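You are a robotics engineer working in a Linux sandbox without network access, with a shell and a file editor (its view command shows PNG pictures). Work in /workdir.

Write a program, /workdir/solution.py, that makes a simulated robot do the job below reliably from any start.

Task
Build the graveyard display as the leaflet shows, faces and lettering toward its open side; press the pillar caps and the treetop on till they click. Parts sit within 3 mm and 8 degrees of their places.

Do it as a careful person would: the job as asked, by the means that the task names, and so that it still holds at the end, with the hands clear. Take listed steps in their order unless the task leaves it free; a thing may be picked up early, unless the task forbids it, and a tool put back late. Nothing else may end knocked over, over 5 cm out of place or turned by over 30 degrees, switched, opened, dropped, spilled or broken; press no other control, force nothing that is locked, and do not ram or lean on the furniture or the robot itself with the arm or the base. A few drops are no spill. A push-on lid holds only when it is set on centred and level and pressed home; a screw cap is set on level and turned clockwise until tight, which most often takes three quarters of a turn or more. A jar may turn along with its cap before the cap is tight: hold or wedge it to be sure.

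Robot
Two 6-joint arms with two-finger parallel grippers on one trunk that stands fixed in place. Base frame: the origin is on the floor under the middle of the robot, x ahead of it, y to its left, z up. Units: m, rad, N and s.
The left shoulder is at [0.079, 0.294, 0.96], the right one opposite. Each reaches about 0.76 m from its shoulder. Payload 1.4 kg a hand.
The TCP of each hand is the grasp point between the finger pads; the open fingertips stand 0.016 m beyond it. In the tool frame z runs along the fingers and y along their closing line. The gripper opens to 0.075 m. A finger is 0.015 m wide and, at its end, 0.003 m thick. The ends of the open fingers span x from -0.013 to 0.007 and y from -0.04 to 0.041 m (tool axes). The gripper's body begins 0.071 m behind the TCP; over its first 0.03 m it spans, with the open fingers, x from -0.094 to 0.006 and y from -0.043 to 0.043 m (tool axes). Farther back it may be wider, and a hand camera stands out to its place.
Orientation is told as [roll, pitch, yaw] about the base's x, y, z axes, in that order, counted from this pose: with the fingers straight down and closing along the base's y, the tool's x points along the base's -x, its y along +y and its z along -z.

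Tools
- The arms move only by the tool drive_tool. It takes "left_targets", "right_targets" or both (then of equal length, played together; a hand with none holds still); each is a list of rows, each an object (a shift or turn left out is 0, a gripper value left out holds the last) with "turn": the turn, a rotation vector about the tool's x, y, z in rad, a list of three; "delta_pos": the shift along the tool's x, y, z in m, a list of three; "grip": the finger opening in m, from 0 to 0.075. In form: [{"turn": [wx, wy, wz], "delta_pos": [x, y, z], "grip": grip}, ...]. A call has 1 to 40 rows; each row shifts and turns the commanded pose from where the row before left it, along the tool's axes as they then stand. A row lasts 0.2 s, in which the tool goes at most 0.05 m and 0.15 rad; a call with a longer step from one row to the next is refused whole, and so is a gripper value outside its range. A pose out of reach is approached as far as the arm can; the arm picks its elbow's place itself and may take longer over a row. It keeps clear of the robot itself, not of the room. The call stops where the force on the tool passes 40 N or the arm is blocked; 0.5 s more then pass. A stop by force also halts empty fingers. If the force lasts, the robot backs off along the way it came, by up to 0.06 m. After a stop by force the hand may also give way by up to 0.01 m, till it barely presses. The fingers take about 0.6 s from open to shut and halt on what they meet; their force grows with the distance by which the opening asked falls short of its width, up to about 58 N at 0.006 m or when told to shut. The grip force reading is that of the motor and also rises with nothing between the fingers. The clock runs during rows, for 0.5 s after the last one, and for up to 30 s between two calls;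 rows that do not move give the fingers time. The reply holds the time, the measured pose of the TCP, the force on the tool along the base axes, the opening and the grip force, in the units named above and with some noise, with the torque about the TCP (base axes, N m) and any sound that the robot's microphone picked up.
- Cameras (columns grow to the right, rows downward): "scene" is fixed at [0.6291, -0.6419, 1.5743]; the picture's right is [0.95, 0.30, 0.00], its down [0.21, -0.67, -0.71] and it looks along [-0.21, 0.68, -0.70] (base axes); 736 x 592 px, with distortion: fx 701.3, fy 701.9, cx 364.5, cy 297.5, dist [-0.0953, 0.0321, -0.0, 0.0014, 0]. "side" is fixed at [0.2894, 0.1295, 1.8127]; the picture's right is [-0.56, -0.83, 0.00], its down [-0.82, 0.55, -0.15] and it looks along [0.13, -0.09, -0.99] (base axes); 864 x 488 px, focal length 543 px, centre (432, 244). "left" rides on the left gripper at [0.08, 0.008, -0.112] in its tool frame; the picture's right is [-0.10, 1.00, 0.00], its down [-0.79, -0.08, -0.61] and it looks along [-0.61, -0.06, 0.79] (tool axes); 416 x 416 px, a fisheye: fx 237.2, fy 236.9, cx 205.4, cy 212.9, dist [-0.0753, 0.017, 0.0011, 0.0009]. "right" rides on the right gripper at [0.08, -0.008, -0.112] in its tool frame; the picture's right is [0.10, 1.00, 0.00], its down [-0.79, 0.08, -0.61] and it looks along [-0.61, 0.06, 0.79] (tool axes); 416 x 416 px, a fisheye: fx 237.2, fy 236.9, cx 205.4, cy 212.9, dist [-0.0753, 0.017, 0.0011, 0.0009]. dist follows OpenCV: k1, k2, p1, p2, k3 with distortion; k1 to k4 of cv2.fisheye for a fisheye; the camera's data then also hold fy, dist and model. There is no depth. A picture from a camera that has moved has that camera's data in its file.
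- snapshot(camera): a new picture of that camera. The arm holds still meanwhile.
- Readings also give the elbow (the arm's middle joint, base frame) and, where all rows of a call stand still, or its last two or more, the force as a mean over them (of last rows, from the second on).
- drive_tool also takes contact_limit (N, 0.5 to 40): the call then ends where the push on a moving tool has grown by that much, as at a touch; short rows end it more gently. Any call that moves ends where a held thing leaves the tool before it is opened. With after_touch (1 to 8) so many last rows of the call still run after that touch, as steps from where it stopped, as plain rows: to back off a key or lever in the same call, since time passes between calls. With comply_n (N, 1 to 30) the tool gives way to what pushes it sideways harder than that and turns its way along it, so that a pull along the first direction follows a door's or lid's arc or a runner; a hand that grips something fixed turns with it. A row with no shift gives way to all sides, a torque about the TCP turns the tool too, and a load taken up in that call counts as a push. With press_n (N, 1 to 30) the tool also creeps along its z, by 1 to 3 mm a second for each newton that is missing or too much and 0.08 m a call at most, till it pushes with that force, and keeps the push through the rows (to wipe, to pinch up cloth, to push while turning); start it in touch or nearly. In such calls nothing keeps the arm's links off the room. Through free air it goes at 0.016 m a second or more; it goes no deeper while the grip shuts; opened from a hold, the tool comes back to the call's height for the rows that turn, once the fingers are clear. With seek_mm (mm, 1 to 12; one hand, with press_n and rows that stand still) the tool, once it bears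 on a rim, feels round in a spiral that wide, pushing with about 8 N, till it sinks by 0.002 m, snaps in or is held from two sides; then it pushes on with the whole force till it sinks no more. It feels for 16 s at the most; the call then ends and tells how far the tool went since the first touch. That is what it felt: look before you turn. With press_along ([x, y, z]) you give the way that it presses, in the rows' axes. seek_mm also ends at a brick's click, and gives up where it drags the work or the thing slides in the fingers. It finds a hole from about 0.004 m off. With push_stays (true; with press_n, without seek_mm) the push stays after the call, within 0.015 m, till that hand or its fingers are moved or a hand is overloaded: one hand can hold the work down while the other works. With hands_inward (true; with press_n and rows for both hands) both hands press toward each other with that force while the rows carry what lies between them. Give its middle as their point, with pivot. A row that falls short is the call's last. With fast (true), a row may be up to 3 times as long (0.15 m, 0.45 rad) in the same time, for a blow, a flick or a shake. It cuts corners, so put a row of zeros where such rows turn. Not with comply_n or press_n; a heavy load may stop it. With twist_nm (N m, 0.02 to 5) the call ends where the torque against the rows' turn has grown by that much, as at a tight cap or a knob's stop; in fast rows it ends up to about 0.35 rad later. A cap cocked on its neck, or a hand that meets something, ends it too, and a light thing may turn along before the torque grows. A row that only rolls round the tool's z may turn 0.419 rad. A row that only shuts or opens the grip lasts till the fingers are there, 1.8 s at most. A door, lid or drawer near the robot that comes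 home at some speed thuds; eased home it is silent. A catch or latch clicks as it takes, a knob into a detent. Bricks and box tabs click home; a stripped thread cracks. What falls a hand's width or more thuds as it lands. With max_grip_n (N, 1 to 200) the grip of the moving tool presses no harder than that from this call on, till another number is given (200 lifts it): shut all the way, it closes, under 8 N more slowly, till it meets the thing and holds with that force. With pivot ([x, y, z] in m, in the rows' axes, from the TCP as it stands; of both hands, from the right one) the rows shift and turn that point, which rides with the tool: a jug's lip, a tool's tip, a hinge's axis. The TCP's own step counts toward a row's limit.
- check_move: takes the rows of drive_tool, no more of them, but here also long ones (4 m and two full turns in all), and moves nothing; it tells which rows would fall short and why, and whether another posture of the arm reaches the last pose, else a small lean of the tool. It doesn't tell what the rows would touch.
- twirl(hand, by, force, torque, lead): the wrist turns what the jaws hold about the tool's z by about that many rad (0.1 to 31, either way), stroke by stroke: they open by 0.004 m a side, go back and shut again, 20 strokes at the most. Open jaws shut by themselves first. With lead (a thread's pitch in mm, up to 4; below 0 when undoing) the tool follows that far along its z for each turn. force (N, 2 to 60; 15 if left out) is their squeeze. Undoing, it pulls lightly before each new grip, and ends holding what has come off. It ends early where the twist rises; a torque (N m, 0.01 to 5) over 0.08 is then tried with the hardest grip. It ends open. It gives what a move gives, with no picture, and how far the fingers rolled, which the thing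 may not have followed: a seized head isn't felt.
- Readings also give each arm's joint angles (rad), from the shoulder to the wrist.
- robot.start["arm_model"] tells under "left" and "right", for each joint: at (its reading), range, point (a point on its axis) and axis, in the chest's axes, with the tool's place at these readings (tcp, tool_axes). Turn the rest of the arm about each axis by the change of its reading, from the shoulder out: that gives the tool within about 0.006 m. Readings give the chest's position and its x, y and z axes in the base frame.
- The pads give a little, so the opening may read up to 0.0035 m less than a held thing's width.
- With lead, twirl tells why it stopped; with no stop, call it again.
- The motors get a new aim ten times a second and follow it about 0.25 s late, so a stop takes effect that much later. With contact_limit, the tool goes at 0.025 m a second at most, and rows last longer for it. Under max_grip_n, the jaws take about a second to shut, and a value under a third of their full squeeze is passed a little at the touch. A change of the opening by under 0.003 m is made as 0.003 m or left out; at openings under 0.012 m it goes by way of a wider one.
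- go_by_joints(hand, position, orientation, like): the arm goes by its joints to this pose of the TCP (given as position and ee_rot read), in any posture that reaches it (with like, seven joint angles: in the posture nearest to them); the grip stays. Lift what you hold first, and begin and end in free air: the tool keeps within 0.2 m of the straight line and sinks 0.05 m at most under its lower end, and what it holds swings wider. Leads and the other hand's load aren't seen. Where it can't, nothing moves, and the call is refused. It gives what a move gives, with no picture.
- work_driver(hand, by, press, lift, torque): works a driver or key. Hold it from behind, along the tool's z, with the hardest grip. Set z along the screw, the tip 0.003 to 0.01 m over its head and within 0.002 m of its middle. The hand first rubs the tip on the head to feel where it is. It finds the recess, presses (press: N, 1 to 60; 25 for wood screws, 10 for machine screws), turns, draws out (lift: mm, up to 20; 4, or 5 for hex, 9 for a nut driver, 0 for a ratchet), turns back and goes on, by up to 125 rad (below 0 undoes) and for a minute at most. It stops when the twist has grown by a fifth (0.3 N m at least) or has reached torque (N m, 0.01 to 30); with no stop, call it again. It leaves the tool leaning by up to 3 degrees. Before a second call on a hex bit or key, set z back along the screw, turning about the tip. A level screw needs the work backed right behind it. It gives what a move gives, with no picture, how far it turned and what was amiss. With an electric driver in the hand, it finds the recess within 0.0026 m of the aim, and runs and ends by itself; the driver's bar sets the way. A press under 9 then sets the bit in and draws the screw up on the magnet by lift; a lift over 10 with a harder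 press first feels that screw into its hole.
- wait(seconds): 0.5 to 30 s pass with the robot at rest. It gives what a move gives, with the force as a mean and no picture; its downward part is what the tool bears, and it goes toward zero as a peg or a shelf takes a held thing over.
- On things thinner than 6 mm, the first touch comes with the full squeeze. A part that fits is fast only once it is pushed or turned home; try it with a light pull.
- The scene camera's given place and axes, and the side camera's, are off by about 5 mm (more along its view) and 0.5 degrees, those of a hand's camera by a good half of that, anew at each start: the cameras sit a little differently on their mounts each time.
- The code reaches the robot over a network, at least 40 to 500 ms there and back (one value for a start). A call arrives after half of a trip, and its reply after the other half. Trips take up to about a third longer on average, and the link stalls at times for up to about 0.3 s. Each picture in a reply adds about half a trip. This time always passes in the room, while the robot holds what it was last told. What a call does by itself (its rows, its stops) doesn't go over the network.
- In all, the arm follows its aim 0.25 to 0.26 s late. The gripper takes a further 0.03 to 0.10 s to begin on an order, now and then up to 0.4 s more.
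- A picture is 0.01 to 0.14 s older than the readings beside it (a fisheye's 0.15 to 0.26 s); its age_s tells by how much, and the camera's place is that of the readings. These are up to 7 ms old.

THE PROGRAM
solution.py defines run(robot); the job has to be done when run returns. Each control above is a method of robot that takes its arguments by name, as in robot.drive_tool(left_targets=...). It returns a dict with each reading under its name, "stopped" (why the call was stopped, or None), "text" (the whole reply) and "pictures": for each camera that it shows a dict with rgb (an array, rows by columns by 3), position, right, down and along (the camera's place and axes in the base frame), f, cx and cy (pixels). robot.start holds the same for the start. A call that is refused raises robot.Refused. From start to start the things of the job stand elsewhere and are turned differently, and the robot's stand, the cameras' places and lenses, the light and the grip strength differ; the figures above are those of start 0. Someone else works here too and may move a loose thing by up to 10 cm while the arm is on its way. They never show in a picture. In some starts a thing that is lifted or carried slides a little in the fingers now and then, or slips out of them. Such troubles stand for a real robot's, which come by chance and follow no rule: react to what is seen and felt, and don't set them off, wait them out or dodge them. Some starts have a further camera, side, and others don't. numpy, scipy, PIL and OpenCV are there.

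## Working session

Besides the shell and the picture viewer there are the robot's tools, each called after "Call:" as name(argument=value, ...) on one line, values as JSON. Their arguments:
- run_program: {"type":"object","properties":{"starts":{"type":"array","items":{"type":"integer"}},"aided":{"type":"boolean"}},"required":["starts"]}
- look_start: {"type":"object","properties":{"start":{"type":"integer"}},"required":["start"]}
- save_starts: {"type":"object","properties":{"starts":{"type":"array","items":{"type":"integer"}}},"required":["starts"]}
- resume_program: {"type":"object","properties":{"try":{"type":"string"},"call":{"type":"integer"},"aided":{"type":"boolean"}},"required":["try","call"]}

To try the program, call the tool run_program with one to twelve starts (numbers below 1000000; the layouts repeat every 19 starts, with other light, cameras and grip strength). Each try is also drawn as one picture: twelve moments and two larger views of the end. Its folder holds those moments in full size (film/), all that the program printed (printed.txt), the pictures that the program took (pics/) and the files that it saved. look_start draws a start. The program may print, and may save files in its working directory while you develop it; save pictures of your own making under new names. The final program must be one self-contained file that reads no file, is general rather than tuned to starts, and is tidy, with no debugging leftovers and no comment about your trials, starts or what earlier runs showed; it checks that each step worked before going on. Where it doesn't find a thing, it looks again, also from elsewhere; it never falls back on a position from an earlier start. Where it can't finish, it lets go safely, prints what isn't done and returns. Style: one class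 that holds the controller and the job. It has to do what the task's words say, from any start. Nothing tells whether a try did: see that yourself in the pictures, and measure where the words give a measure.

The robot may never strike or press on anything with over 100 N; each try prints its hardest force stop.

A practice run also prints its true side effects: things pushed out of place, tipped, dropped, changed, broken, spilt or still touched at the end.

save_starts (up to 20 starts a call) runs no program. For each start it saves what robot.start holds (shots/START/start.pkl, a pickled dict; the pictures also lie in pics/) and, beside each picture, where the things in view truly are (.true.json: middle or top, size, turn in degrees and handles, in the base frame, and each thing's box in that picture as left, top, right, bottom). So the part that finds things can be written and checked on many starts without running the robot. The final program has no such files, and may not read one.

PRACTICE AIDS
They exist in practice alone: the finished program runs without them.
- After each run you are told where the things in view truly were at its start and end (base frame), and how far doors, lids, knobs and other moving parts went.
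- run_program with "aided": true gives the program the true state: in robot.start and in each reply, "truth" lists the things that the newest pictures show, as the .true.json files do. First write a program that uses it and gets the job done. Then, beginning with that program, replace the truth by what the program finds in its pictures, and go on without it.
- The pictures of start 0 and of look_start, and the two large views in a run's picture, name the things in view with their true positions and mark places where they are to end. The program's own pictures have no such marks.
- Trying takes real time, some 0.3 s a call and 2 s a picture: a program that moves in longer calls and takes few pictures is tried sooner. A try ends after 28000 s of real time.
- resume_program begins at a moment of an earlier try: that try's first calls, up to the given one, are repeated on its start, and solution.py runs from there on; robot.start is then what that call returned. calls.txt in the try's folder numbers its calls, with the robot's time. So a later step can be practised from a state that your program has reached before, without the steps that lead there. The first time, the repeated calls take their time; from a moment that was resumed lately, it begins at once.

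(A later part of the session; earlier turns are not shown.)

```bash
cd /workdir; cat src/g_plan.py
```

```text
    # ------------------------------------------------------------ planning

    def obstacles(self, without=()):
        """All that an arm must keep clear of, but for the table's top and the other arm.

        The more often the task in hand has failed, the closer the hand may come; it may even brush the kit's own parts."""
        leeway = min(self.busy.failures if self.busy else 0, 5) * 0.5 * MM
        out, margin = [make_obstacle(BEAM, np.eye(4), 0.01 - 4 * leeway)], max(5 * MM - 6 * leeway, 0)
        if not self.rack.lost:
            out.append(make_obstacle(FURNITURE, self.where(self.rack), margin))
        return out + [make_obstacle(thing.kind.bulk, self.where(thing), margin if thing is self.leaflet else -leeway)
                      for thing in self.things if thing not in without and not thing.lost]

    def other(self, arm):
        return self.arms[arm is self.arms[0]]

    def arm_obstacle(self, arm, posture, gap, margin):
        middles, radii = self.arm_balls(arm, posture[None], gap, False)
        corners = middles[:, 0].T[:, None] + radii[:, None, None] * np.vstack([np.eye(3), -np.eye(3)])
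        return make_obstacle(model([solid(corners.reshape(-1, 3) / MM, "hand")]), np.eye(4), margin)

    @staticmethod
    def posture(arm):
        return arm.angles + flaw_table(arm.side, arm.angles, arm.way) @ arm.flaws

    @staticmethod
    def arm_balls(arm, postures, gap, fine, load=None):
        frames = arm.root.place @ arm_frames(arm.side, postures)
        groups = LINK_BALLS + [(6, hand_balls([arm.side], gap, fine))]
        if load is not None:
            groups.append((6, np.c_[load, np.zeros(len(load))]))
        return (np.concatenate([carried(frames[:, link], balls) for link, balls in groups], 2),
                np.concatenate([balls[:, 3] for _, balls in groups]).astype(np.float32))

    def room_for(self, arm, postures, gap, obstacles, fine=True, load=None, horizon=0.012):
        """The room that the arm has in each posture. The fingertips may come closer to the table than to things."""
        middles, radii = self.arm_balls(arm, postures, gap, fine, load)
        heights = middles[2] - radii - TABLE
        over_table = np.where((radii > 0) | (not fine), heights, np.minimum(3 * heights + MM, heights + 6 * MM)).min(1)
        from_root = (np.hypot(*(middles[:2, :, 13:] - arm.root.place[:2, 3, None, None])) - radii[13:] - 0.085).min(1)
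        return np.min([over_table, from_root, clearance(middles, radii, obstacles, horizon)], 0)

    @staticmethod
    def strain(arm, tools):
        """Postures for tool poses, and a cost that grows without bound toward the ends of the arm's range."""
        postures, spare = solve_arm(arm.side, inverse(arm.root.place) @ tools)
        margin = np.minimum(postures - JOINT_LOW - np.maximum(arm.flaws[6:12], 0),
                            JOINT_HIGH - postures + np.minimum(arm.flaws[6:12], 0)).min(-1)
        with np.errstate(divide="ignore"):
            slack = np.maximum(spare - 0.3 * MM, 0)
            return postures, 0.05 / np.maximum(margin - 0.03, 0) + 0.08 / np.sqrt(slack) + (7 * MM / (slack + MM)) ** 2

    def stance(self, thing):
        """The pose by which a thing is taken: a panel that leans in the rack counts as upright under its top."""
        place = self.where(thing)
        return turned_about(place, apply(place, Z * 0.039), least_turn(place[:3, 2], Z)) if thing.parent is self.rack else place

    def grasps_for(self, thing):
        grasps, arm = grasp_table(thing.kind), thing.parent
        return with_hold(grasps, inverse(thing.place), arm.gap + MM, arm.pinch) if arm in self.arms else grasps

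    def odd_grasps(self, thing):
        """The usual pinches, and more that are made up from random attitudes in which the hand gets to the thing."""
        place, chance, count, kind, usual = self.stance(thing), self.chance, 20000, thing.kind, grasp_table(thing.kind)
        families = [([tool] * 2, width, spot) for tool, width, spot in zip(usual.tools[:, 0], usual.widths, usual.spots)]
        obstacles, tools = self.obstacles([thing]), np.tile(np.eye(4), (count, 1, 1))
        pinches = list(product(kind.pinches, pad_spots(kind)[::2]))
        for arm, level in product(self.arms, (False, True)):
            outward = place[:3, 3] - arm.root.place[:3, 3]
            if level:
                angles = chance.normal((0, -1.28, 0), (0.2, 0.08, 0.15), (count, 3))
            else:
                angles = np.c_[chance.normal(size=count) * chance.choice([0.3, 1.3], count), -chance.uniform(-0.3, 1.5, count),
                               chance.uniform(-2, 2, count) * chance.choice([0.3, 1], count)]
            angles[:, 0] += np.arctan2(outward[1], outward[0])
            tools[:, :3, :3] = place[:3, :3].T @ Rotation.from_euler("ZYZ", angles).as_matrix() @ DOWNWARD
            for (middle, yaw, width), spot in product(kind.tips, [PAD_EDGE]) if level else pinches:
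                middle, gaps = np.multiply(middle, MM), np.full(count, width * MM + OPENING)
                tools[:, :3, 3] = middle - tools[:, :3, :3] @ spot
                lines = settled_lines(kind, yaw, tools[:, :3, 1])
                postures, strain = self.strain(arm, place @ tools)
                kept = np.flatnonzero((np.sum(lines * tools[:, :3, 1], 1) > np.cos((14 if kind.rights or level else 38) * DEG))
                                      & ((tools[:, 2, 0] < -0.85) | (not level)) & (strain < 30)
                                      & (lowest_of_hand(place @ tools, gaps) > TABLE))[:700]
                if len(kept):
                    for k in kept[self.room_for(arm, postures[kept], gaps[0], obstacles, False) > MM][:400 // len(kind.pinches)]:
                        settled = turned_about(tools[k], middle, least_turn(tools[k, :3, 1], lines[k]))
                        families.append(([settled, tools[k].copy()], width * MM, spot))
        return make_grasps(kind, families)

    def make_station(self, grasps, place, care=1.0, extra=0.0, source=False, seat=None):
        """A pose at which a thing is taken up or put down, with hopeful costs of all grasps of both arms there."""
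        tools = place @ grasps.tools
        slant = np.abs((place @ grasps.held)[..., 2, 1])
        hopeful = (slant < (0.3 if seat and not source else 0.65)) & (tools[..., 2, 2] < -0.15) & (source | ~grasps.leaning)
        tools = tools[hopeful]
        shared = ((grasps.costs + extra + 12 * slant)[hopeful] + care * 2.5 * (1 + tools[:, 2, 2])
                  + np.where(lowest_of_hand(tools, grasps.openings[hopeful]) < TABLE, np.inf, 0))
        if seat and not source:
            shared += 5 * (tools[:, 2] @ CAMERA_MOUNTS[1][:, 3] + seat.depth + 0.007 < TABLE + LOW_VIEW)
        if seat and seat.name == "treetop" and not source:
            shared += 5 * (np.linalg.norm(tools[:, :2] @ CAMERA_MOUNTS[1][:, 3] - place[:2, 3], axis=1) < 0.025)
        if seat and seat.kind.name == "cap" and not source:
            overhang = np.linalg.norm(tools[:, :2] @ (-0.044, 0, -0.24, 1) - place[:2, 3], axis=1)
            shared += np.where(overhang < 0.08, (overhang / 0.06) ** 4, np.inf)
        costs = np.full((2,) + hopeful.shape, np.inf, np.float32)
        for row, arm in zip(costs, self.arms):
            row[hopeful] = shared + care * self.strain(arm, tools)[1]
        return Record(place=place, costs=costs, checked=np.isinf(costs), best=costs.min(2), settles=None, seat=seat,
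                      rise=max(STAND_OFF, seat.depth + HOVER) if seat else STAND_OFF)

    def source_station(self, thing, grasps):
        """The station at which a thing is now. After failures chance has a say in the grasp."""
        seat = next((seat for seat in SEATS if seat.kind is thing.kind and self.occupant(seat) is thing), None)
        whims = self.chance.exponential(0.6 * thing.failures, (len(grasps.costs), 1))
        station = self.make_station(grasps, self.stance(thing), 0.5, whims, True, seat)
        for index, arm in enumerate(self.arms):
            if arm.held is thing:
                station.costs[:], station.checked[:] = np.inf, True
                station.costs[index, 0, 0] = 0
                station.best = station.costs.min(2)
        return station

    def check_station(self, station, grasps, index, beyond, obstacles):
        """Replace the most promising hopeful costs of one arm at a station by true ones."""
        arm = self.arms[index]
        promise = np.where(station.checked[index], np.inf, station.costs[index] + beyond[:, None]).ravel()
        chosen = np.argsort(promise)[:40]
        families, variants = np.unravel_index(chosen[np.isfinite(promise[chosen])], grasps.costs.shape)
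        for opening in np.unique(grasps.openings[families, variants]):
            at = tuple(k[grasps.openings[families, variants] == opening] for k in (families, variants))
            ways = approaches(station.place @ grasps.tools[at], station.rise)
            postures, strain = self.strain(arm, ways)
            room = self.room_for(arm, postures.reshape(-1, 6), opening, obstacles).reshape(len(ways), -1).min(0)
            with np.errstate(divide="ignore"):
                station.costs[index][at] += 3 * MM / np.maximum(room - 0.7 * MM, 0) - 0.26 + 0.2 * (strain.max(0) - strain[0])
            station.checked[index][at] = True
        station.best = station.costs.min(2)

    def free_spots(self, thing, obstacles):
        """Roomy spots on the table: one near each arm and one between them."""
        grid = np.stack(np.meshgrid(np.arange(-0.08, 0.48, 0.01), np.arange(-0.205, 0.05, 0.01), [0.008]), -1)
        points = apply(self.where(self.rack), grid.reshape(-1, 3))
        room = clearance(points.T[..., None], np.zeros(1), obstacles + self.reserved, 0.07) - thing.shape.radius
        spots = []
        for wish in ((0.42, 0.2), (0.42, -0.2), (0.38, 0.0)):
            score = np.where(room > 0.008, room - 0.2 * np.linalg.norm(points[:, :2] - wish, axis=1), -np.inf)
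            for spot in spots:
                score[np.linalg.norm(points[:, :2] - spot, axis=1) < 0.05] = -np.inf
            if np.isfinite(score.max()):
                spots.append(points[score.argmax(), :2])
        return spots

    def stopovers(self, thing, grasps, obstacles):
        """Stations where the thing can be set down and taken anew: on the table or, for a fence, in the rack."""
        kind, stations = thing.kind, []
        if kind.name == "fence":
            for slot in SLOTS:
                if slot.kind is kind and not self.occupant(slot):
                    stations.append(self.make_station(grasps, self.seat_pose(slot), seat=slot))
                    stations[-1].settles = self.make_station(grasps, self.seat_pose(slot), 0.5, source=True, seat=slot)
            return stations
        now, held = self.where(thing)[2, :3], thing.parent in self.arms
        ups = [Z] + (kind.rests[1:] if held or now[2] < -0.5 else [now] if now[2] < 0.9 else [])
        for x, y in self.free_spots(thing, obstacles):
            for up in ups:
                for yaw in np.arange(0, 360 / kind.turns if up is Z else 360, 30) * DEG:
                    place = resting(thing.shape, rot_z(yaw) @ turn(least_turn(up, Z)), x, y)
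                    stations.append(self.make_station(grasps, place, 0.5, 3.0 * (kind.name == "cross") if up is Z else 0.5))
                if up is Z and now[2] < 0.5 and kind.rights:
                    upright = stations[-1]
                    for yaw in np.arange(0, 360, 30) * DEG:
                        for lean in np.array([X, Y][:1 if kind.turns == ROUND else 2]) * kind.rights * DEG:
                            stations.append(self.make_station(grasps, resting(thing.shape, rot_z(yaw) @ turn(lean), x, y), 0.5, 1.0))
                            stations[-1].settles = upright
        return stations

    def plan(self, things, goals=None, seat=None, ignored=()):
        """The first move of the cheapest way to bring one of the things to a goal pose or else to any free spot."""
        moves = []
        for indirect, odd, enough in ((False, False, 7), (True, False, 14), (True, True, 0)):
            for thing in things:
                if odd and thing.parent in self.arms:
                    continue
                grasps = self.odd_grasps(thing) if odd else self.grasps_for(thing)
                stops = self.stopovers(thing, grasps, self.obstacles([thing])) if indirect or goals is None else []
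                ends = stops if goals is None else [self.make_station(grasps, goal, seat=seat) for goal in goals]
                move = ends and self.cheapest(grasps, self.source_station(thing, grasps), stops * indirect, ends,
                                              self.obstacles([thing, *ignored]))
                if move:
                    move.thing = thing
                    moves.append(move)
            if min((move.cost for move in moves), default=np.inf) < enough + 7 * (goals is None):
                break
        return min(moves, key=lambda move: move.cost, default=None)

    def make_room(self, things, goals, seat):
        """A move that takes a loose part out of the way of the hand that is to fetch one of the things."""
        ends = np.array([self.where(things[0])] + ([self.seat_pose(seat)] if seat else []))[:, :3, 3]
        loose = [thing for thing in self.parts if not thing.lost and thing not in [*things, *self.seated.values()]]
        loose.sort(key=lambda thing: np.linalg.norm(ends - self.where(thing)[:3, 3], axis=1).min())
        for count in (1, 2, 4, 8):
            move = self.plan(things, goals, seat, loose[:count])
            if move:
                postures = self.strain(move.arm, approaches(np.array([self.stance(move.thing) @ move.grasp, move.tool]), move.lift))[0]
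                blockers = [thing for thing in loose[:count] if self.room_for(move.arm, postures.reshape(-1, 6), move.opening, [
                    make_obstacle(thing.kind.bulk, self.where(thing))]).min() < 2 * MM]
                self.reserved += [self.arm_obstacle(move.arm, posture, move.opening, 0.01) for posture in postures[0]]
                return self.plan(blockers) if blockers else move
        return None

    def any_way_down(self, thing):
        """A move that lays a held thing on the table in whatever attitude leaves it least far to fall."""
        arm, obstacles, count, moves = thing.parent, self.obstacles([thing]), 6000, []
        tools, gaps = np.tile(np.eye(4), (count, 1, 1)), np.full(count, arm.gap + OPENING)
        tools[:, :3, :3] = Rotation.random(count, random_state=self.chance).as_matrix()
        places = tools @ thing.place
        lowest = np.minimum((places[:, 2, :3] @ thing.shape.corners.T).min(1) + places[:, 2, 3], lowest_of_hand(tools, gaps) - 2 * MM)
        middles = places[:, :3] @ np.r_[thing.shape.middle, 1]
        for x, y in self.free_spots(thing, obstacles):
            tools[:, :3, 3] = np.c_[x - middles[:, 0], y - middles[:, 1], TABLE - lowest]
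            postures, strain = self.strain(arm, approaches(tools, STAND_OFF))
            costs = strain.max(0) + 200 * (middles[:, 2] - lowest) + 2 * tools[:, 2, 2]
            for k in np.argsort(costs)[:30]:
                if np.isfinite(costs[k]) and self.room_for(arm, postures[:, k], gaps[0], obstacles).min() > 2 * MM:
                    moves.append(Record(arm=arm, thing=thing, cost=costs[k], seat=None, tool=tools[k].copy(), width=arm.gap,
                                        held=inverse(thing.place)))
        return min(moves, key=lambda move: move.cost, default=None)

    def cheapest(self, grasps, source, stops, ends, obstacles):
        for _ in range(60):
            layers = [(ends, np.zeros(len(ends)))]
            onward = [np.min([end.best for end in ends], 0)]
            for _ in range(3 if stops else 0):
                layers.append((stops, np.array([((stop.settles or stop).best + onward[-1]).min() + 2 for stop in stops])))
                onward.append(np.min([stop.best + value for stop, value in zip(*layers[-1])], 0))
            totals = [(source.best + cost).min() for cost in onward]
            if not np.isfinite(min(totals)):
                return None
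            station, moves, sure = source, [], True
            for level in range(int(np.argmin(totals)), -1, -1):
                index, family = np.unravel_index((station.best + onward[level]).argmin(), station.best.shape)
                stations, values = layers[level]
                target = stations[np.argmin([other.best[index, family] for other in stations] + values)]
                taking, putting = (s.costs[index, family].argmin() for s in (station, target))
                move = make_move(self.arms[index], grasps, family, taking)
                move.cost, move.lift, move.seat = min(totals), station.rise, target.seat
                move.tool = target.place @ grasps.tools[family, putting]
                moves.append(move)
                for one, variant, beyond in ((station, taking, onward[level]), (target, putting, station.best)):
                    if not one.checked[index, family, variant]:
                        sure = False
                        self.check_station(one, grasps, index, beyond[index], obstacles)
                station = target.settles or target
            if sure:
                return moves[0]
        return None

    def waypoints(self, arm, ends):
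        """Random postures to pass through between two others, with the hand drawn back, up and in."""
        share, lift, fold = self.chance.random((3, 130, 1))
        nodes = ends[0] + np.clip(2 * share - 0.5, 0, 1) * (ends[1] - ends[0])
        tools = arm_frames(arm.side, nodes[:60])[:, 6]
        inward = -tools[:, :3, 3] * [1, 1, 0] / np.linalg.norm(tools[:, :2, 3], axis=1, keepdims=True)
        back, rise, drawn = self.chance.random((3, 60, 1)) ** 2
        tools[:, :3, 3] += 0.14 * rise * Z + 0.16 * drawn * inward - 0.06 * back * tools[:, :3, 2]
        nodes += lift ** 2 * [0, -0.9, 0, 0, 0, 0] + (1.3 * fold - 0.3) * lift * [0, -0.4, 0.9, -0.6, 0, 0]
        nodes[:60] = solve_arm(arm.side, tools)[0]
        nodes[100:] += self.chance.normal(size=(30, 6)) * [0.2, 0.1, 0.1, 0.3, 0.3, 0.4]
        return np.clip(nodes, JOINT_LOW + 0.12, JOINT_HIGH - 0.12)

    def route(self, arm, goal, gap, strictness):
        """Postures that lead to the goal posture clear of everything, or None."""
        ends, other = np.array([self.posture(arm), goal]), self.other(arm)
        obstacles = self.obstacles([arm.held]) + [self.arm_obstacle(other, self.posture(other), other.gap, 0.03)]
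        load = apply(arm.held.place, arm.held.kind.points) if arm.held else None
        weights = np.array([0.5, 0.5, 0.4, 0.25, 0.2, 0.08])

        def room_at(postures, late):
            """The room in each posture, with the fingers as they are now or, late on the way, as they are to be."""
            room = np.zeros(len(postures))
            for chosen, width in ((~late, arm.gap), (late, gap)):
                if chosen.any():
                    room[chosen] = self.room_for(arm, postures[chosen], width, obstacles, False, load, 0.03)
            return room

        def lack(postures):
            """How much of the wanted room each posture lacks; no end of it where there is too little."""
            distances = np.linalg.norm((postures[:, None] - ends) * weights, axis=-1)
            wanted = np.minimum(0.028, (at_ends + 0.35 * distances).min(1))
            room = room_at(postures, distances[:, 1] < distances[:, 0])
            return np.where(room < np.minimum(strictness * wanted, wanted) - 2.5 * MM, 100, np.maximum(wanted - room, 0))

        at_ends = room_at(ends, np.array([False, True]))
        nodes = self.waypoints(arm, ends)
        nodes = np.vstack([ends, nodes[lack(nodes) < 0.03 * (1 - strictness)]])
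        lengths = np.linalg.norm((nodes[:, None] - nodes) * weights, axis=-1)
        costs, unchecked = lengths + 0.04, np.ones(lengths.shape, bool)
        for tries in range(100):
            total, before = shortest_path(costs + 0.01 * tries * unchecked, indices=1, return_predecessors=True)
            if total[0] > 100:
                return None
            path = [0]
            while path[-1] != 1:
                path.append(before[path[-1]])
            legs = [leg for leg in zip(path, path[1:]) if unchecked[leg]]
            if not legs:
                return nodes[path]
            for a, b in legs:
                postures = np.linspace(nodes[a], nodes[b], int(lengths[a, b] / 0.012) + 2)
                costs[a, b] = costs[b, a] = costs[a, b] + 15 * lack(postures).max()
                unchecked[a, b] = unchecked[b, a] = False
        return None
```

```bash
cd /workdir; cat src/h_handle.py
```

```text
    # ------------------------------------------------------------ handling

    def travel(self, arm, tool, gap=None, rest=0):
        """Bring the tool to a pose by a clear route, setting the fingers on the way."""
        goal = solve_arm(arm.side, inverse(arm.root.place) @ tool)[0]
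        for strictness in (0.75, 0.6, 0.45, 0.3):
            postures = self.route(arm, goal, arm.gap if gap is None else gap, strictness)
            if postures is not None:
                break
        else:
            raise RuntimeError("no clear route")
        path, before = [], arm.angles
        for posture in postures[1:]:
            q = posture - arm.flaws[6:12]
            q = posture - flaw_table(arm.side, q, np.sign(q - before)) @ arm.flaws
            rows = int(np.max(np.abs(q - before) / [0.05, 0.06, 0.07, 0.1, 0.1, 0.1])) + 2
            path += [before + (q - before) * (0.5 - 0.5 * np.cos(np.pi * k / rows)) for k in range(1, rows + 1)]
            before = q
        arm.parked = False
        self.follow(arm, path, rest, **({} if gap is None else {"grip": gap}))
        if norm(self.where(arm)[:3, 3] - tool[:3, 3]) > 0.025:
            raise RuntimeError("the arm did not get through")

    def park(self, arm):
        if not arm.parked:
            self.travel(arm, pose((0.28, 0.45 * arm.side, 0.98), hand_turn(0, 15 * DEG)))
            arm.parked = True

    def retreat(self, arm):
        """Draw the hand up out of whatever stands on the table."""
        if not arm.held and self.where(arm)[2, 3] < TABLE + 0.08:
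            self.glide(arm, self.where(arm) @ pose(-Z * 0.025), 3)
        rise = TABLE + 0.11 + 0.03 * bool(arm.held) - self.where(arm)[2, 3]
        tools = np.array([shifted(self.where(arm), Z * share * rise) for share in (1, 0.75, 0.5, 0.25)])
        fitting = np.isfinite(self.strain(arm, tools)[1])
        if rise > 0.005 and fitting.any():
            self.glide(arm, tools[fitting.argmax()], 5)

    def check_room(self, arm, tool, gap, without):
        """Make sure that the arm can take this pose as things are known to stand now."""
        postures, strain = self.strain(arm, tool[None])
        if not np.isfinite(strain[0]) or self.room_for(arm, postures, gap, self.obstacles(without))[0] < -1.5 * MM:
            raise RuntimeError("there is no room for the hand")

    def widest(self, thing, move):
        """The widest useful opening with which the fingers get to a thing."""
        postures = self.strain(move.arm, self.stance(thing) @ move.grasp @ np.array([pose(-Z * back) for back in (0, 0.015, 0.03)]))[0]
        obstacles = self.obstacles([thing])
        room = self.room_for(move.arm, postures, move.opening, obstacles).min()
        for extra in (10 * MM, 6 * MM, 3 * MM):
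            if self.room_for(move.arm, postures, move.opening + extra, obstacles).min() > min(room - 0.2 * MM, (OPENING + extra) / 2):
                return min(move.opening + extra, WIDE)
        return move.opening

    def approach(self, arm, tool):
        """Bring the tool to a pose along its fingers, anew if it lands beside it. Tells whether it got there."""
        trim, back = np.zeros(3), -STAND_OFF * tool[:3, 2]
        for allowed in (2 * MM, 2.5 * MM, 3.2 * MM, 4.5 * MM):
            self.land(arm, shifted(tool, -trim), apply(tool, FINGERTIPS), back)
            error = (self.where(arm) - tool)[:3, 3]
            self.note("landed", difference(self.where(arm), tool), arm)
            if norm(error) < allowed:
                return True
            if norm(error) > 7 * MM:
                break
            trim += 0.4 * error
        self.glide(arm, shifted(tool, back), 4)
        return False

    def reach(self, thing, move):
        """Bring the fingers to a thing, after a last look at it."""
        arm, gap = move.arm, move.opening and self.widest(thing, move)
        self.park(self.other(arm))
        self.travel(arm, self.stance(thing) @ move.grasp @ pose(-Z * STAND_OFF), gap or None, 3)
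        if not gap:
            self.set_grip(arm, 0, max_grip_n=200)
            if arm.gap > 1.5 * MM:
                self.set_grip(arm, 30 * MM)
                raise RuntimeError("the fingers have shut on something")
        view = self.snapshot(arm)
        if thing is self.plinth or thing.parent is self.plinth:
            self.need_plinth(view)
        if thing is not self.plinth:
            self.loosen(thing, (0.5, 0.5, 0, 2 * (thing.parent is self.rack), 0, 1))
            self.find_again(view, thing, (6, 6, 2, 3, 3, 10))
        self.notice_gaps(view)
        tool = self.stance(thing) @ move.grasp
        self.check_room(arm, tool, gap, [thing, None if gap else self.seated.get("trunk")])
        if not self.approach(arm, tool):
            self.shake(thing)
            raise RuntimeError(f"the fingers do not get to the {thing.kind.name}")

    def shake(self, thing):
        """Allow that the fingers have pushed a thing aside or askew."""
        self.loosen(thing, (3, 3, 0, 0, 0, 3) if thing is self.plinth else (3, 3, 0.5, 5, 5, 6))

    def pinch(self, thing, move):
        arm = move.arm
        self.reach(thing, move)
        self.set_grip(arm, 0, max_grip_n=12 if move.leaning else 200)
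        self.note("grip", arm, move)
        if not max(move.width - 4.5 * MM, 1.2 * MM) < arm.gap < move.width + (12 if move.leaning else 4) * MM:
            self.release(arm, move.opening)
            self.shake(thing)
            raise RuntimeError(f"the fingers did not get the {thing.kind.name}")

    def take(self, thing, move):
        """Pinch a thing as the move says and lift it. A slanting pinch stays light until the thing is out of its slot."""
        arm = move.arm
        self.pinch(thing, move)
        start, across = self.where(arm), (self.stance(thing) @ move.held)[:3, 1]
        self.unseat(thing)
        self.attach(thing, arm)
        held = thing.place @ move.held
        middle = apply(held, move.spot)
        thing.place = shifted(turned_about(thing.place, middle, least_turn(held[:3, 1], Y)), -Y * middle[1])
        settled = thing.slot.start + np.array([1, 3, 5])
        self.covariance[settled] = self.covariance[:, settled] = 0
        arm.held, arm.pinch, thing.setbacks = thing, middle * [1, 0, 1], 0
        askew = 5 if move.leaning and thing.kind.name != "fence" else 0.7
        self.loosen(thing, (1.5, 0.25, 2.5, askew, 4, askew) if move.leaning else (0.3, 0.25, 0.3, 0.7, 1, 0.7), arm.pinch)
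        if move.leaning:
            if thing.kind.name != "fence":
                self.glide(arm, shifted(start, Z * 16 * MM), 5, 1, free=False)
            self.draw_out(arm, start, across * (across @ start[:3, 2]) * (thing.kind.name == "fence"), move.width)
        self.glide(arm, shifted(start, Z * move.lift), 5, 3)
        self.track_held(self.snapshot(arm))

    def draw_out(self, arm, start, slant, width):
        """Pull ever harder on a thing that a slanting pinch may jam in its slot, until it is free. Then hold it fast.

        Part way out, the pull is eased and the hand lets the thing lean into line with the fingers, so that it does not spring."""
        aim, force, level = start, 2.5, 0
        for _ in range(24):
            risen = (self.where(arm) - start)[2, 3]
            if risen > (13 if arm.gap < width + 0.5 * MM else 28) * MM or force > 12:
                break
            if risen > level + 4.5 * MM and arm.gap > width:
                aim, force, level = shifted(start, -0.035 * slant * (1 - 0.14 / max(norm(slant), 0.14))), 2, risen
            self.press(arm, self.readings_for(arm, shifted(aim, Z * risen)), force * (Z + 0.5 * slant * (force > 2)),
                       apply(self.where(arm), arm.pinch))
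            self.note("pull", force, arm.gap * 1e3, arm.squeeze, difference(self.where(arm), start) / UNITS)
            force += 0.7
        self.send(arm, [arm.command] * 5, grip=0, max_grip_n=200)

    def release(self, arm, gap):
        """Let go and draw the hand back along its fingers."""
        if arm.held:
            self.attach(arm.held, None)
            arm.held = None
        if gap:
            self.set_grip(arm, gap)
        self.glide(arm, self.where(arm) @ pose(-Z * STAND_OFF), 4, 3)

    def track_held(self, view):
        """Find how the held thing lies in the fingers now."""
        arm, thing = view.arm, view.arm.held
        self.loosen(thing, (0.15, 0.03, 0.15, 0.1, 0.3, 0.1), arm.pinch)
        if arm.gap < 1.2 * MM:
            self.drop(arm)
        if self.screened(view, thing):
            return
        for slack in ((1, 0.1, 3, 0.5, 4, 0.5), (4, 0.5, 5, 3, 20, 3)):
            if self.track(view, thing, slack, arm.pinch):
                return
        raise RuntimeError(f"the {thing.kind.name} is not held as it should be")

    def put_down(self, thing, move):
        """Set the held thing on the table."""
        arm = move.arm
        goal = move.tool @ inverse(move.held)
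        self.travel(arm, shifted(goal, Z * 0.03) @ inverse(thing.place), rest=3)
        view = self.snapshot(arm)
        self.loosen(thing, (0.15, 0.03, 0.15, 0.1, 0.3, 0.1), arm.pinch)
        self.track(view, thing, (1, 0.1, 3, 0.5, 4, 0.5), arm.pinch)
        self.glide(arm, shifted(goal, -Z * 0.5 * MM) @ inverse(thing.place), 6, 1, free=False)
        self.release(arm, move.width + OPENING)
        if lean_of(thing.place) < (thing.kind.rights + 8) * DEG:
            middle = apply(thing.place, thing.shape.middle)
            upright = turn(least_turn(thing.place[:3, 2], Z)) @ thing.place[:3, :3]
            self.reset(thing, None, resting(thing.shape, upright, *middle[:2]), (2, 2, 0.1, 0.1, 0.1, 3))
        else:
            self.loosen(thing, (1.5, 1.5, 1, 3, 3, 4))
        self.find_again(self.snapshot(arm), thing, (6, 6, 1, 5, 5, 10))

    def seat_pose(self, seat):
        """Where a seat truly is, given how the parts that carry it stand."""
        place = self.where(getattr(self, seat.base)) @ seat.place
        tops = [apply(self.where(self.seated[name]), (0, 0, 0.06)) for name in seat.on if name in self.seated]
        if tops and len(tops) == len(seat.on):
            place[:2, 3] = np.mean(tops, 0)[:2]
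        if len(tops) == 2:
            place[:3, :3] = rot_z(np.arctan2(*(tops[1] - tops[0])[1::-1]))
        return place

    def need_plinth(self, view):
        """Track the plinth in a view and tell whether it shows there. If it has been moved, all plans are void."""
        before = self.where(self.plinth)
        seen = self.watch_plinth(view)
        if self.plinth.lost or norm(self.where(self.plinth)[:3, 3] - before[:3, 3]) > 0.012:
            raise RuntimeError("the plinth is not where it was")
        return seen

    def sight_seat(self, arm, seat):
        """Look at the held thing and at what is to carry it."""
        view = self.snapshot(arm)
        self.track_held(view)
        seen = self.need_plinth(view) if seat.base == "plinth" else self.track(view, getattr(self, seat.base), np.zeros(6))
        for name in seat.on:
            self.loosen(self.seated[name], (0.1, 0.1, 0, 0.15, 0.15, 0.3))
            if self.track(view, self.seated[name], (0.3, 0.3, 0.3, 1, 1, 2)):
                seen = True
            else:
                self.doubtful |= self.in_plain_sight(view, self.seated[name])
        if not seen and seat.base == "plinth":
            self.doubtful = True
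            raise RuntimeError(f"the {seat.name}'s place is not in sight")

    def likely_gap(self, thing, seat, misses):
        """The shift from the seat that is most likely to fit, given the tool poses that did not."""
        base = getattr(self, seat.base)
        slope = both(self.where(base)[:3, :3]) @ self.relate(base, thing)[1]
        spread = (slope @ self.covariance @ slope.T)[:2, :2]
        grid = np.stack(np.meshgrid(*[np.arange(-24, 25) * 0.25 * MM] * 2), -1)
        belief = 0
        for share, wider in ((0.7, spread + np.eye(2) * (0.35 * MM) ** 2), (0.3, 6 * spread + np.eye(2) * (0.8 * MM) ** 2)):
            belief += share / np.sqrt(np.linalg.det(wider)) * np.exp(-0.5 * np.sum(grid @ np.linalg.inv(wider) * grid, -1))
        middle = self.seat_pose(seat)[:2, 3]
        for miss in misses:
            tried = (self.where(base) @ miss @ thing.place)[:2, 3] - middle
            belief *= 1 - 0.6 * np.exp(-0.5 * np.sum((grid - tried) ** 2, -1) / (0.55 * MM) ** 2)
        return np.r_[grid.reshape(-1, 2)[blurred(belief, 2.5).argmax()], 0]

    def insert(self, thing, seat, move):
        """Lower the held thing into its seat. Where it meets the rim, lift it and try again."""
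        arm, base = move.arm, getattr(self, seat.base)
        spin = pose(rotation=self.seat_pose(seat)[:3, :3].T @ (move.tool @ inverse(move.held))[:3, :3])

        def tool(height, aside=np.zeros(3)):
            return shifted(self.seat_pose(seat) @ spin, aside + Z * height) @ inverse(thing.place)

        def offset():
            return self.where(thing)[:3, 3] - self.seat_pose(seat)[:3, 3]

        def lower(height, rows, rest=1):
            self.glide(arm, shifted(aim, Z * (height - offset()[2] + (self.where(arm) - aim)[2, 3])), rows, rest, free=False)

        def sink():
            """Go down by stages for as long as the thing follows, then see that it has not just slid in the fingers."""
            while True:
                before = offset()[2]
                lower(max(before - 13 * MM, -4 * MM), 4, 2)
                if not 2 * MM < offset()[2] < before - 5 * MM:
                    break
            self.track_held(self.snapshot(arm))
            self.note("down", offset(), aside, seat, arm)
            return ((offset()[2] < max(5 * MM, 0.35 * rim) or seat.clicks) and norm(offset()[:2]) < 5 * MM
                    and lean_of(self.where(thing)) < 12 * DEG)

        rim = seat.depth
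        self.travel(arm, tool(rim + HOVER), rest=3)
        self.sight_seat(arm, seat)
        self.check_room(arm, tool(0), move.width, [thing])
        trim, gain, misses = np.zeros(3), 0.8, []
        for attempt in range(18):
            looking = attempt % 6 == 0
            height = rim + (7 if looking else 0.5) * MM
            aside = self.likely_gap(thing, seat, misses)
            aim = tool(height, aside - trim)
            self.land(arm, aim, self.seat_pose(seat)[:3, 3] + Z * height, Z * 12 * MM, 3 if looking else 1)
            error = (offset() - aside - Z * height) * [1, 1, looking]
            self.note("hover", offset(), aside, seat, arm)
            trim, gain = trim + gain * error, max(0.3, gain / (1 + gain))
            if looking:
                self.sight_seat(arm, seat)
            elif norm(error) < 1.8 * MM:
                misses.append(self.relate(base, arm)[0])
                lower(max(rim - 7 * MM, -2 * MM), 4)
                misses.append(self.relate(base, arm)[0])
                self.note("try", offset(), aside, seat, arm)
                if seat.kind.name == "cap":
                    thing.fast = offset()[2] < rim - 1.5 * MM and self.click(arm, thing.place[:3, 3], self.where(thing)[:3, 3])
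                    if thing.fast:
                        return
                elif offset()[2] < rim - 3 * MM:
                    if sink():
                        return
                    lower(rim + 3 * MM, 3)
                    self.check_room(arm, tool(0), move.width, [thing])
                elif len(misses) <= 2:
                    touching = self.relate(base, thing)[0]
                    touching[2, 3] += rim - 0.7 * MM - offset()[2]
                    self.fuse([sighting(base, thing, touching, np.diag([0, 0, (0.7 * MM) ** -2, 0, 0, 0]))])
        self.glide(arm, tool(rim + HOVER), 3)
        thing.setbacks, self.doubtful = thing.setbacks + 1, self.doubtful or bool(seat.on)
        raise RuntimeError(f"the {thing.kind.name} does not go in")

    def click(self, arm, tip, over, hardest=34):
        """Press down ever harder with a point of the tool, keeping it over a point, for as long as something resists.

        Tells whether something clicked."""
        start = shifted(self.where(arm), (over - apply(self.where(arm), tip)) * [1, 1, 0])
        point, trim, heard = apply(start, tip), np.zeros(3), self.clicks
        for force in range(6, hardest + 1, 4):
            drift = apply(self.where(arm), tip) - point
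            if norm(drift) > (8 + 0.2 * force) * MM:
                break
            trim -= 0.6 * drift * [1, 1, 0]
            reply = self.press(arm, self.readings_for(arm, shifted(start, trim + drift * Z)), -Z * force, point)
            self.note("press", force, (apply(self.where(arm), tip) - point) / MM, arm.force, reply["stopped"], self.clicks - heard)
            if self.clicks > heard or reply["stopped"]:
                break
        self.press(arm, arm.angles, np.zeros(3), point)
        return self.clicks > heard

    def place(self, thing, seat, move):
        """Put the held thing into a seat, let go and see how it stands."""
        arm, base = move.arm, getattr(self, seat.base)
        self.insert(thing, seat, move)
        self.release(arm, move.width + OPENING)
        loose = seat.clicks and not thing.fast
        place = inverse(self.where(base)) @ pose(self.seat_pose(seat)[:3, 3] + Z * 3 * MM * loose, rot_z(yaw_of(thing.place)))
        self.reset(thing, base, place, (0.7, 0.7, 2, 2, 2, 3) if loose else (0.3, 0.3, 0.3, 1, 1, 2))
        view = self.snapshot(arm)
        self.watch_plinth(view)
        expected, known = thing.place, self.covariance.copy()
        if not (self.track(view, thing, (3, 3, 5, 6, 6, 6)) and self.sits(thing, seat)):
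            thing.place, self.covariance, self.doubtful = expected, known, True
        self.note("placed", thing, seat, not self.doubtful)
        if seat.base == "plinth":
            self.seated[seat.name] = thing

    def sits(self, thing, seat):
        """Whether a part is in its seat; one that is yet to be pressed on may still stand higher."""
        place, goal = self.where(thing), self.seat_pose(seat)
        step = (place[:3, 3] - goal[:3, 3]) / MM
        spin = wrap(yaw_of(place) - yaw_of(goal), 2 * np.pi / thing.kind.turns)
        if seat.clicks:
            return thing.fast or norm(step[:2]) < 3 and step[2] < 7
        return (thing.faced and norm(step[:2]) < 2.8 and -4 < step[2] < 2.5 and lean_of(place) < 7 * DEG
                and (thing.kind.turns == ROUND or abs(spin) < (5 if thing.kind.name in ("doll", "ghost") else 10) * DEG))

    def carry(self, things, goals=None, seat=None):
        """Make the next move toward bringing one of the things to a goal pose, or out of the way."""
        self.busy = things[0]
        move = self.plan(things, goals, seat)
        if not move and self.busy.failures and self.busy.parent not in self.arms:
            move = self.make_room(things, goals, seat)
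        if not move and self.busy.parent in self.arms:
            move = self.any_way_down(self.busy)
        if not move:
            raise RuntimeError(f"no way to move the {self.busy.kind.name}")
        thing = self.busy = move.thing
        self.note("plan", thing, seat.name if seat else "aside " + thing.kind.name, move)
        self.park(self.other(move.arm))
        if not move.arm.held:
            self.take(thing, move)
            slip = difference(inverse(thing.place), move.held)
            if norm(slip[:3]) > 6 * MM or norm(slip[3:]) > 8 * DEG:
                return
        if move.seat:
            self.place(thing, move.seat, move)
        else:
            self.put_down(thing, move)

    def press_treetop(self, seat):
        """Press the treetop on with the shut fingers in its fork, holding the trunk upright."""
        tree = self.busy = self.seated[seat.name]
        options, obstacles = [], self.obstacles([tree, self.seated["trunk"]])
        for arm in self.arms:
            tools = self.where(tree) @ FORK_PRESSES
            postures, strain = self.strain(arm, np.array([tools, tools @ pose(-Z * STAND_OFF)]))
            costs = strain.max(0) + np.where(self.room_for(arm, postures[0], 0, obstacles) > 2 * MM, 0, np.inf)
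            costs += 0.4 * (np.arange(len(tools)) > 1) + self.chance.exponential(0.3 * tree.failures, len(tools))
            options += [Record(arm=arm, grasp=grasp, opening=0, cost=cost) for grasp, cost in zip(FORK_PRESSES, costs)]
        move = min(options, key=lambda move: move.cost)
        if not np.isfinite(move.cost):
            raise RuntimeError("the treetop is out of reach")
        self.note("fork", move.arm.name, move.cost)
        self.reach(tree, move)
        home = pose((self.where(self.plinth) @ seat.place)[:3, 3], rot_z(yaw_of(self.where(tree))))
        tree.fast |= self.click(move.arm, FINGERTIPS, apply(home, FORK), 10 if tree.fast else 34)
        self.release(move.arm, 0)
        self.reset(tree, self.plinth, inverse(self.where(self.plinth)) @ home, (1.5, 1.5, 0.5 if tree.fast else 2.5, 2, 2, 3))
        view = self.snapshot(move.arm)
        self.watch_plinth(view)
        if not self.track(view, tree, (6, 6, 2, 6, 6, 8)) and not tree.fast:
            self.lose(tree)
        self.note("placed", tree, seat, tree.fast)
        if not self.done(seat):
            self.doubtful = True
            raise RuntimeError("the treetop is not on yet")
```

```bash
cd /workdir; cat src/i_job.py src/z_run.py; cat src/_head.txt
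```

```text
    # ------------------------------------------------------------ moving the plinth within reach

    def hardship(self, places):
        """For poses of the plinth: how hard the arms would find it to fill the open seats."""
        roots = np.array([arm.root.place[:2, 3] for arm in self.arms])
        fetching = (np.maximum(np.linalg.norm(roots - self.where(self.rack)[:2, 3], axis=1) - 0.56, 0) / 0.05) ** 2
        total = np.zeros(len(places))
        for seat in SEATS:
            if self.done(seat):
                continue
            if seat.kind.name == "fence":
                strains = [self.strain(arm, (places @ seat.place)[:, None] @ FENCE_HOLDS)[1].min(1) for arm in self.arms]
                total += np.minimum(np.min(strains + (fetching - fetching.min())[:, None], 0), 30)
            else:
                distances = np.linalg.norm((places @ seat.place)[:, None, :2, 3] - roots, axis=-1).min(1)
                total += (np.maximum(distances - (0.5 if seat.clicks else 0.54), 0) / (0.04 if seat.clicks else 0.06)) ** 2
        return total

    def better_place(self):
        """A shift of the plinth that is worth making and the parts in its way, or None."""
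        here, bench = self.where(self.plinth), self.where(self.rack)
        now = self.hardship(here[None])[0]
        if now < (12 if self.drags else 5):
            return None
        grid = np.stack(np.meshgrid(np.arange(-0.03, 0.42, 0.01), np.arange(-0.175, 0.02, 0.01), [0]), -1).reshape(-1, 3)
        shifts = (apply(bench, grid) - here[:3, 3]) * [1, 1, 0]
        places = np.array([shifted(here, shift) for shift in shifts])
        corners = (inverse(bench) @ places) @ np.array([(x * MM, y * MM, 0, 1) for x, y in CORNERS.values()]).T
        costs = self.hardship(places) + 6 * np.linalg.norm(shifts, axis=1) + (np.maximum(-0.225 - corners[:, 1].min(1), 0) / 0.015) ** 4
        shifts, costs = shifts[costs < now], costs[costs < now]
        ways = np.linspace(0, 1, 7)[:, None, None, None] * (shifts @ here[:3, :3])[:, None, :2]
        blockers = []
        for thing in self.things:
            points = thinned(apply(inverse(here) @ self.where(thing), thing.kind.points)[:, :2], 0.012)
            if thing is self.leaflet:
                points = apply(inverse(here) @ self.where(thing), np.linspace((-0.21, 0, 0), (0.21, 0, 0), 30))[:, :2]
            if thing.lost or thing is self.plinth or thing.parent is self.plinth:
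                continue
            room = np.abs(points - ways).max(-1).min(-1) - 0.084
            if thing in self.parts and thing.parent is None:
                blocking = (room.min(0) < np.minimum(0.012, room[0] - 0.002)) | (room[-1] < 0.012)
                blockers.append((thing, blocking))
                costs = costs + 0.7 * blocking
            else:
                costs = costs + np.where(room.min(0) < np.minimum(0.008, room[0] - 0.001), np.inf, 0)
        if not len(costs) or costs.min() > now - 2:
            return None
        best = costs.argmin()
        self.note("drag", shifts[best] * 1e3, now, costs[best], [thing.kind.name for thing, blocking in blockers if blocking[best]])
        return shifts[best], [thing for thing, blocking in blockers if blocking[best]]

    def drag(self, shift):
        """Slide the plinth, holding it by two free pegs or by a part that stands in a square pocket."""
        self.busy, options = self.plinth, []
        riders = [thing for thing in self.things if thing is self.plinth or thing.parent is self.plinth]
        carriers = {name for seat in SEATS if seat.name in self.seated for name in seat.on}
        for handle in [self.plinth] + [thing for name, thing in self.seated.items() if name not in carriers
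                                       and thing.kind.name in ("mound", "headstone", "pillar")]:
            grasps = grasp_table(handle.kind)
            station = self.source_station(handle, grasps)
            station.costs += self.make_station(grasps, shifted(station.place, shift)).costs
            station.checked = np.isinf(station.costs)
            for index, arm in enumerate(self.arms):
                self.check_station(station, grasps, index, np.zeros(len(grasps.costs)), self.obstacles([handle]))
                costs = np.where(station.checked[index], station.costs[index], np.inf)
                for choice in zip(*np.unravel_index(np.argsort(costs, None)[:5], costs.shape)):
                    move = make_move(arm, grasps, *choice)
                    move.thing, move.cost = handle, costs[choice]
                    postures = self.strain(arm, (shifted(station.place, shift) @ move.grasp)[None])[0]
                    if np.isfinite(move.cost) and self.room_for(arm, postures, move.opening, self.obstacles(riders))[0] > 2 * MM:
                        options.append(move)
        if not options:
            raise RuntimeError("the plinth cannot be brought within reach")
        move = min(options, key=lambda move: move.cost)
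        self.note("handle", move.thing.kind.name, move.arm.name, move.cost, move.width * 1e3)
        self.pinch(move.thing, move)
        arm, start = move.arm, self.where(move.arm)
        self.glide(arm, shifted(start, shift), 4 + int(norm(shift) / 0.008), 1, free=False)
        place = self.where(arm) @ inverse(start) @ self.where(self.plinth)
        self.reset(self.plinth, None, pose((*place[:2, 3], TABLE), rot_z(yaw_of(place))), (2, 2, 0, 0, 0, 2))
        self.release(arm, move.opening)
        self.drags += 1
        self.need_plinth(self.snapshot(arm))

    # ------------------------------------------------------------ the job

    def done(self, seat):
        thing = self.seated.get(seat.name)
        if thing and seat.name == "treetop":
            return thing.fast and norm((thing.place[:3, 3] - seat.place[:3, 3])[:2]) < 2.5 * MM
        return bool(thing)

    def locked(self, seat):
        """Whether a seat's part carries another, or is shut in by a cap."""
        return any(seat.name in other.on or other.clicks and set(other.on) & set(seat.on)
                   for other in SEATS if other.name in self.seated and other is not seat)

    def take_stock(self):
        """Count the parts as seated that sit in their seats."""
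        for seat in SEATS:
            thing = self.occupant(seat)
            if (seat.name not in self.seated and thing and self.sits(thing, seat) and all(name in self.seated for name in seat.on)
                    and (thing.fast or seat.kind.name != "cap")):
                self.attach(thing, self.plinth)
                self.seated[seat.name] = thing

    def second_opinion(self, view, thing):
        """The step from where a part on the plinth is taken to be to where one view shows it, or None if it is not there.

        What the view cannot tell is not a number."""
        known = self.covariance.copy()
        self.loosen(thing, SEAT_DOUBT)
        found, self.covariance = self.fit(view, thing), known
        if not found or found.misfit > 0.9 or found.backing < -0.1:
            return None
        camera = self.relate(self.plinth, view.arm.camera)[0]
        scaled = both(camera[:3, :3]) * (SEAT_DOUBT * UNITS)[:, None]
        left = np.diag(np.linalg.inv(np.eye(6) + scaled @ found.information @ scaled.T))
        self.note("opinion", thing, found, np.where(left < 0.5, difference(camera @ found.place, thing.place) / UNITS, np.nan))
        return np.where(left < 0.5, difference(camera @ found.place, thing.place), np.nan)

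    def audit(self):
        """Look at the display from several sides and count out the parts that most views show to be amiss."""
        seats = [seat for seat in SEATS if seat.name in self.seated]
        middles = np.array([apply(self.where(self.seated[seat.name]), seat.kind.shape.middle) for seat in seats])
        opinions = {seat.name: [] for seat in seats}
        for view in islice(self.views_of(middles + Z * 0.012, np.ones((len(seats), len(SIDES))), self.arms, 0.18), 4):
            for seat in seats:
                if not self.plinth.lost and self.in_plain_sight(view, self.seated[seat.name]):
                    opinions[seat.name].append(self.second_opinion(view, self.seated[seat.name]))
        self.doubtful = self.plinth.lost
        for seat in seats[::-1]:
            thing, steps = self.seated[seat.name], [step for step in opinions[seat.name] if step is not None]
            thing.place = nudged(thing.place, np.nanmedian(steps + [np.zeros(6)], 0))
            self.note("placed", thing, seat, self.sits(thing, seat), len(steps), len(opinions[seat.name]))
            if thing.fast or self.locked(seat):
                continue
            if len(opinions[seat.name]) > 2 * len(steps):
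                self.lose(thing)
            elif not self.sits(thing, seat):
                self.loosen(thing, SEAT_DOUBT)
                self.unseat(thing)

    def fill(self, seat):
        """Make the next move toward filling a seat."""
        things = [arm.held for arm in self.arms if arm.held] or [
            thing for thing in self.parts if thing.kind is seat.kind and not thing.lost and thing not in self.seated.values()]
        if not things:
            raise RuntimeError(f"no {seat.kind.name} is to be found")
        if not things[0].faced and things[0].parent not in self.arms:
            self.busy = things[0]
            self.inspect(things[0])
        if things[0].faced:
            spins = FACE_SPINS[::3] if seat.name == "treetop" else FACE_SPINS[:1]
            self.carry(things, self.seat_pose(seat) @ spins, seat)
        else:
            spots = self.free_spots(things[0], self.obstacles(things))
            self.carry(things, [pose((x, y, TABLE), rot_z(yaw * DEG)) for x, y in spots for yaw in (-110, -90, -70)])

    def step(self):
        """Do the next thing that the job needs. Tells whether there was any."""
        self.busy, self.reserved = None, []
        held = [arm.held for arm in self.arms if arm.held]
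        if not self.surveyed:
            self.survey()
            return True
        if self.plinth.lost:
            self.search(self.plinth)
            return True
        self.take_stock()
        seat = next((seat for seat in SEATS if not self.done(seat)), None)
        stage = "whole" if seat is None else seat.kind.name if seat.kind.name in ("pillar", "cap") else None
        lost = [thing for thing in self.parts if thing.lost and thing.searches < (4 if seat and thing.kind is seat.kind else 2)]
        strays = [thing for thing in self.parts if not thing.lost and thing not in self.seated.values() and not held
                  and np.all(np.abs(apply(self.relate(self.plinth, thing)[0], thing.shape.middle)[:2]) < 0.09)]
        patience = len(self.seated) + sum(thing.failures for thing in self.parts)
        better = seat and self.plinth.failures < 3 + patience and self.better_place()
        if better:
            swept = [apply(shifted(self.where(self.plinth), k * better[0]), self.plinth.shape.solids[0].corners) for k in (0, 1)]
            self.reserved = [make_obstacle(model([solid(np.vstack(swept) / MM, "grass")]), np.eye(4), 0.012)]
        if self.doubtful and self.seated:
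            self.audit()
        elif held and (better or seat is None or held[0].kind is not seat.kind or held[0].setbacks > 1 and held[0].setbacks % 3 != 1):
            self.carry(held)
        elif lost and not held:
            self.search(min(lost, key=lambda thing: thing.searches))
        elif stage and stage not in self.audited and not held:
            self.audit()
            if all(self.done(other) for other in SEATS[:SEATS.index(seat) if seat else None]):
                self.audited.add(stage)
        elif seat is None:
            return False
        elif any(thing.kind is not seat.kind for thing in strays):
            self.carry([thing for thing in strays if thing.kind is not seat.kind][:1])
        elif better and better[1]:
            self.carry(better[1])
        elif better:
            self.drag(better[0])
        elif seat.name in self.seated:
            self.press_treetop(seat)
        else:
            self.fill(seat)
        return True

    def blame(self, thing):
        """Count a failure against a thing. After every second one a loose part is looked for anew."""
        thing.failures += 1
        thing.setbacks += 1
        if thing.failures % 2 == 0 and thing in self.parts and thing.parent not in self.arms and thing not in self.seated.values():
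            self.lose(thing)

    def build(self):
        """Work until the display stands, or until too much has gone wrong."""
        troubles, shaken = 0, False
        for _ in range(200):
            self.note("keep", "")
            try:
                if shaken:
                    shaken = False
                    for arm in self.arms:
                        self.retreat(arm)
                if not self.step():
                    break
            except Exception as trouble:
                self.note("trouble", trouble)
                print(f"Setback: {trouble}.")
                troubles, shaken = troubles + 1, True
                if self.busy:
                    self.blame(self.busy)
                if troubles > 30:
                    break
        self.finish()

    def let_go(self, arm):
        """Lower what the hand holds until it touches, and release it."""
        if arm.held:
            lowest = apply(self.where(arm.held), arm.held.shape.corners)[:, 2].min()
            self.glide(arm, shifted(self.where(arm), Z * (TABLE - lowest)), 12, free=False, contact_limit=8)
            self.release(arm, arm.gap + OPENING)

    def finish(self):
        """Let go, draw both hands clear and say what is not done."""
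        for action, arm in product((self.let_go, self.retreat, self.park), self.arms):
            try:
                action(arm)
            except Exception as trouble:
                print(f"Setback with the {arm.name} arm: {trouble}.")
        undone = [seat.name for seat in SEATS if not self.done(seat)]
        print("Not done: " + ", ".join(undone) + "." if undone else "The graveyard display is built.")


def run(robot):
    Builder(robot).build()
"""Builds the graveyard display with a two-armed robot.

The hand cameras find the parts by comparing their pictures with drawn models. One filter estimates the parts' poses together
with the arms' flaws. Each step is planned from what is known then, and checked by sight or by its click before the next.
"""
```

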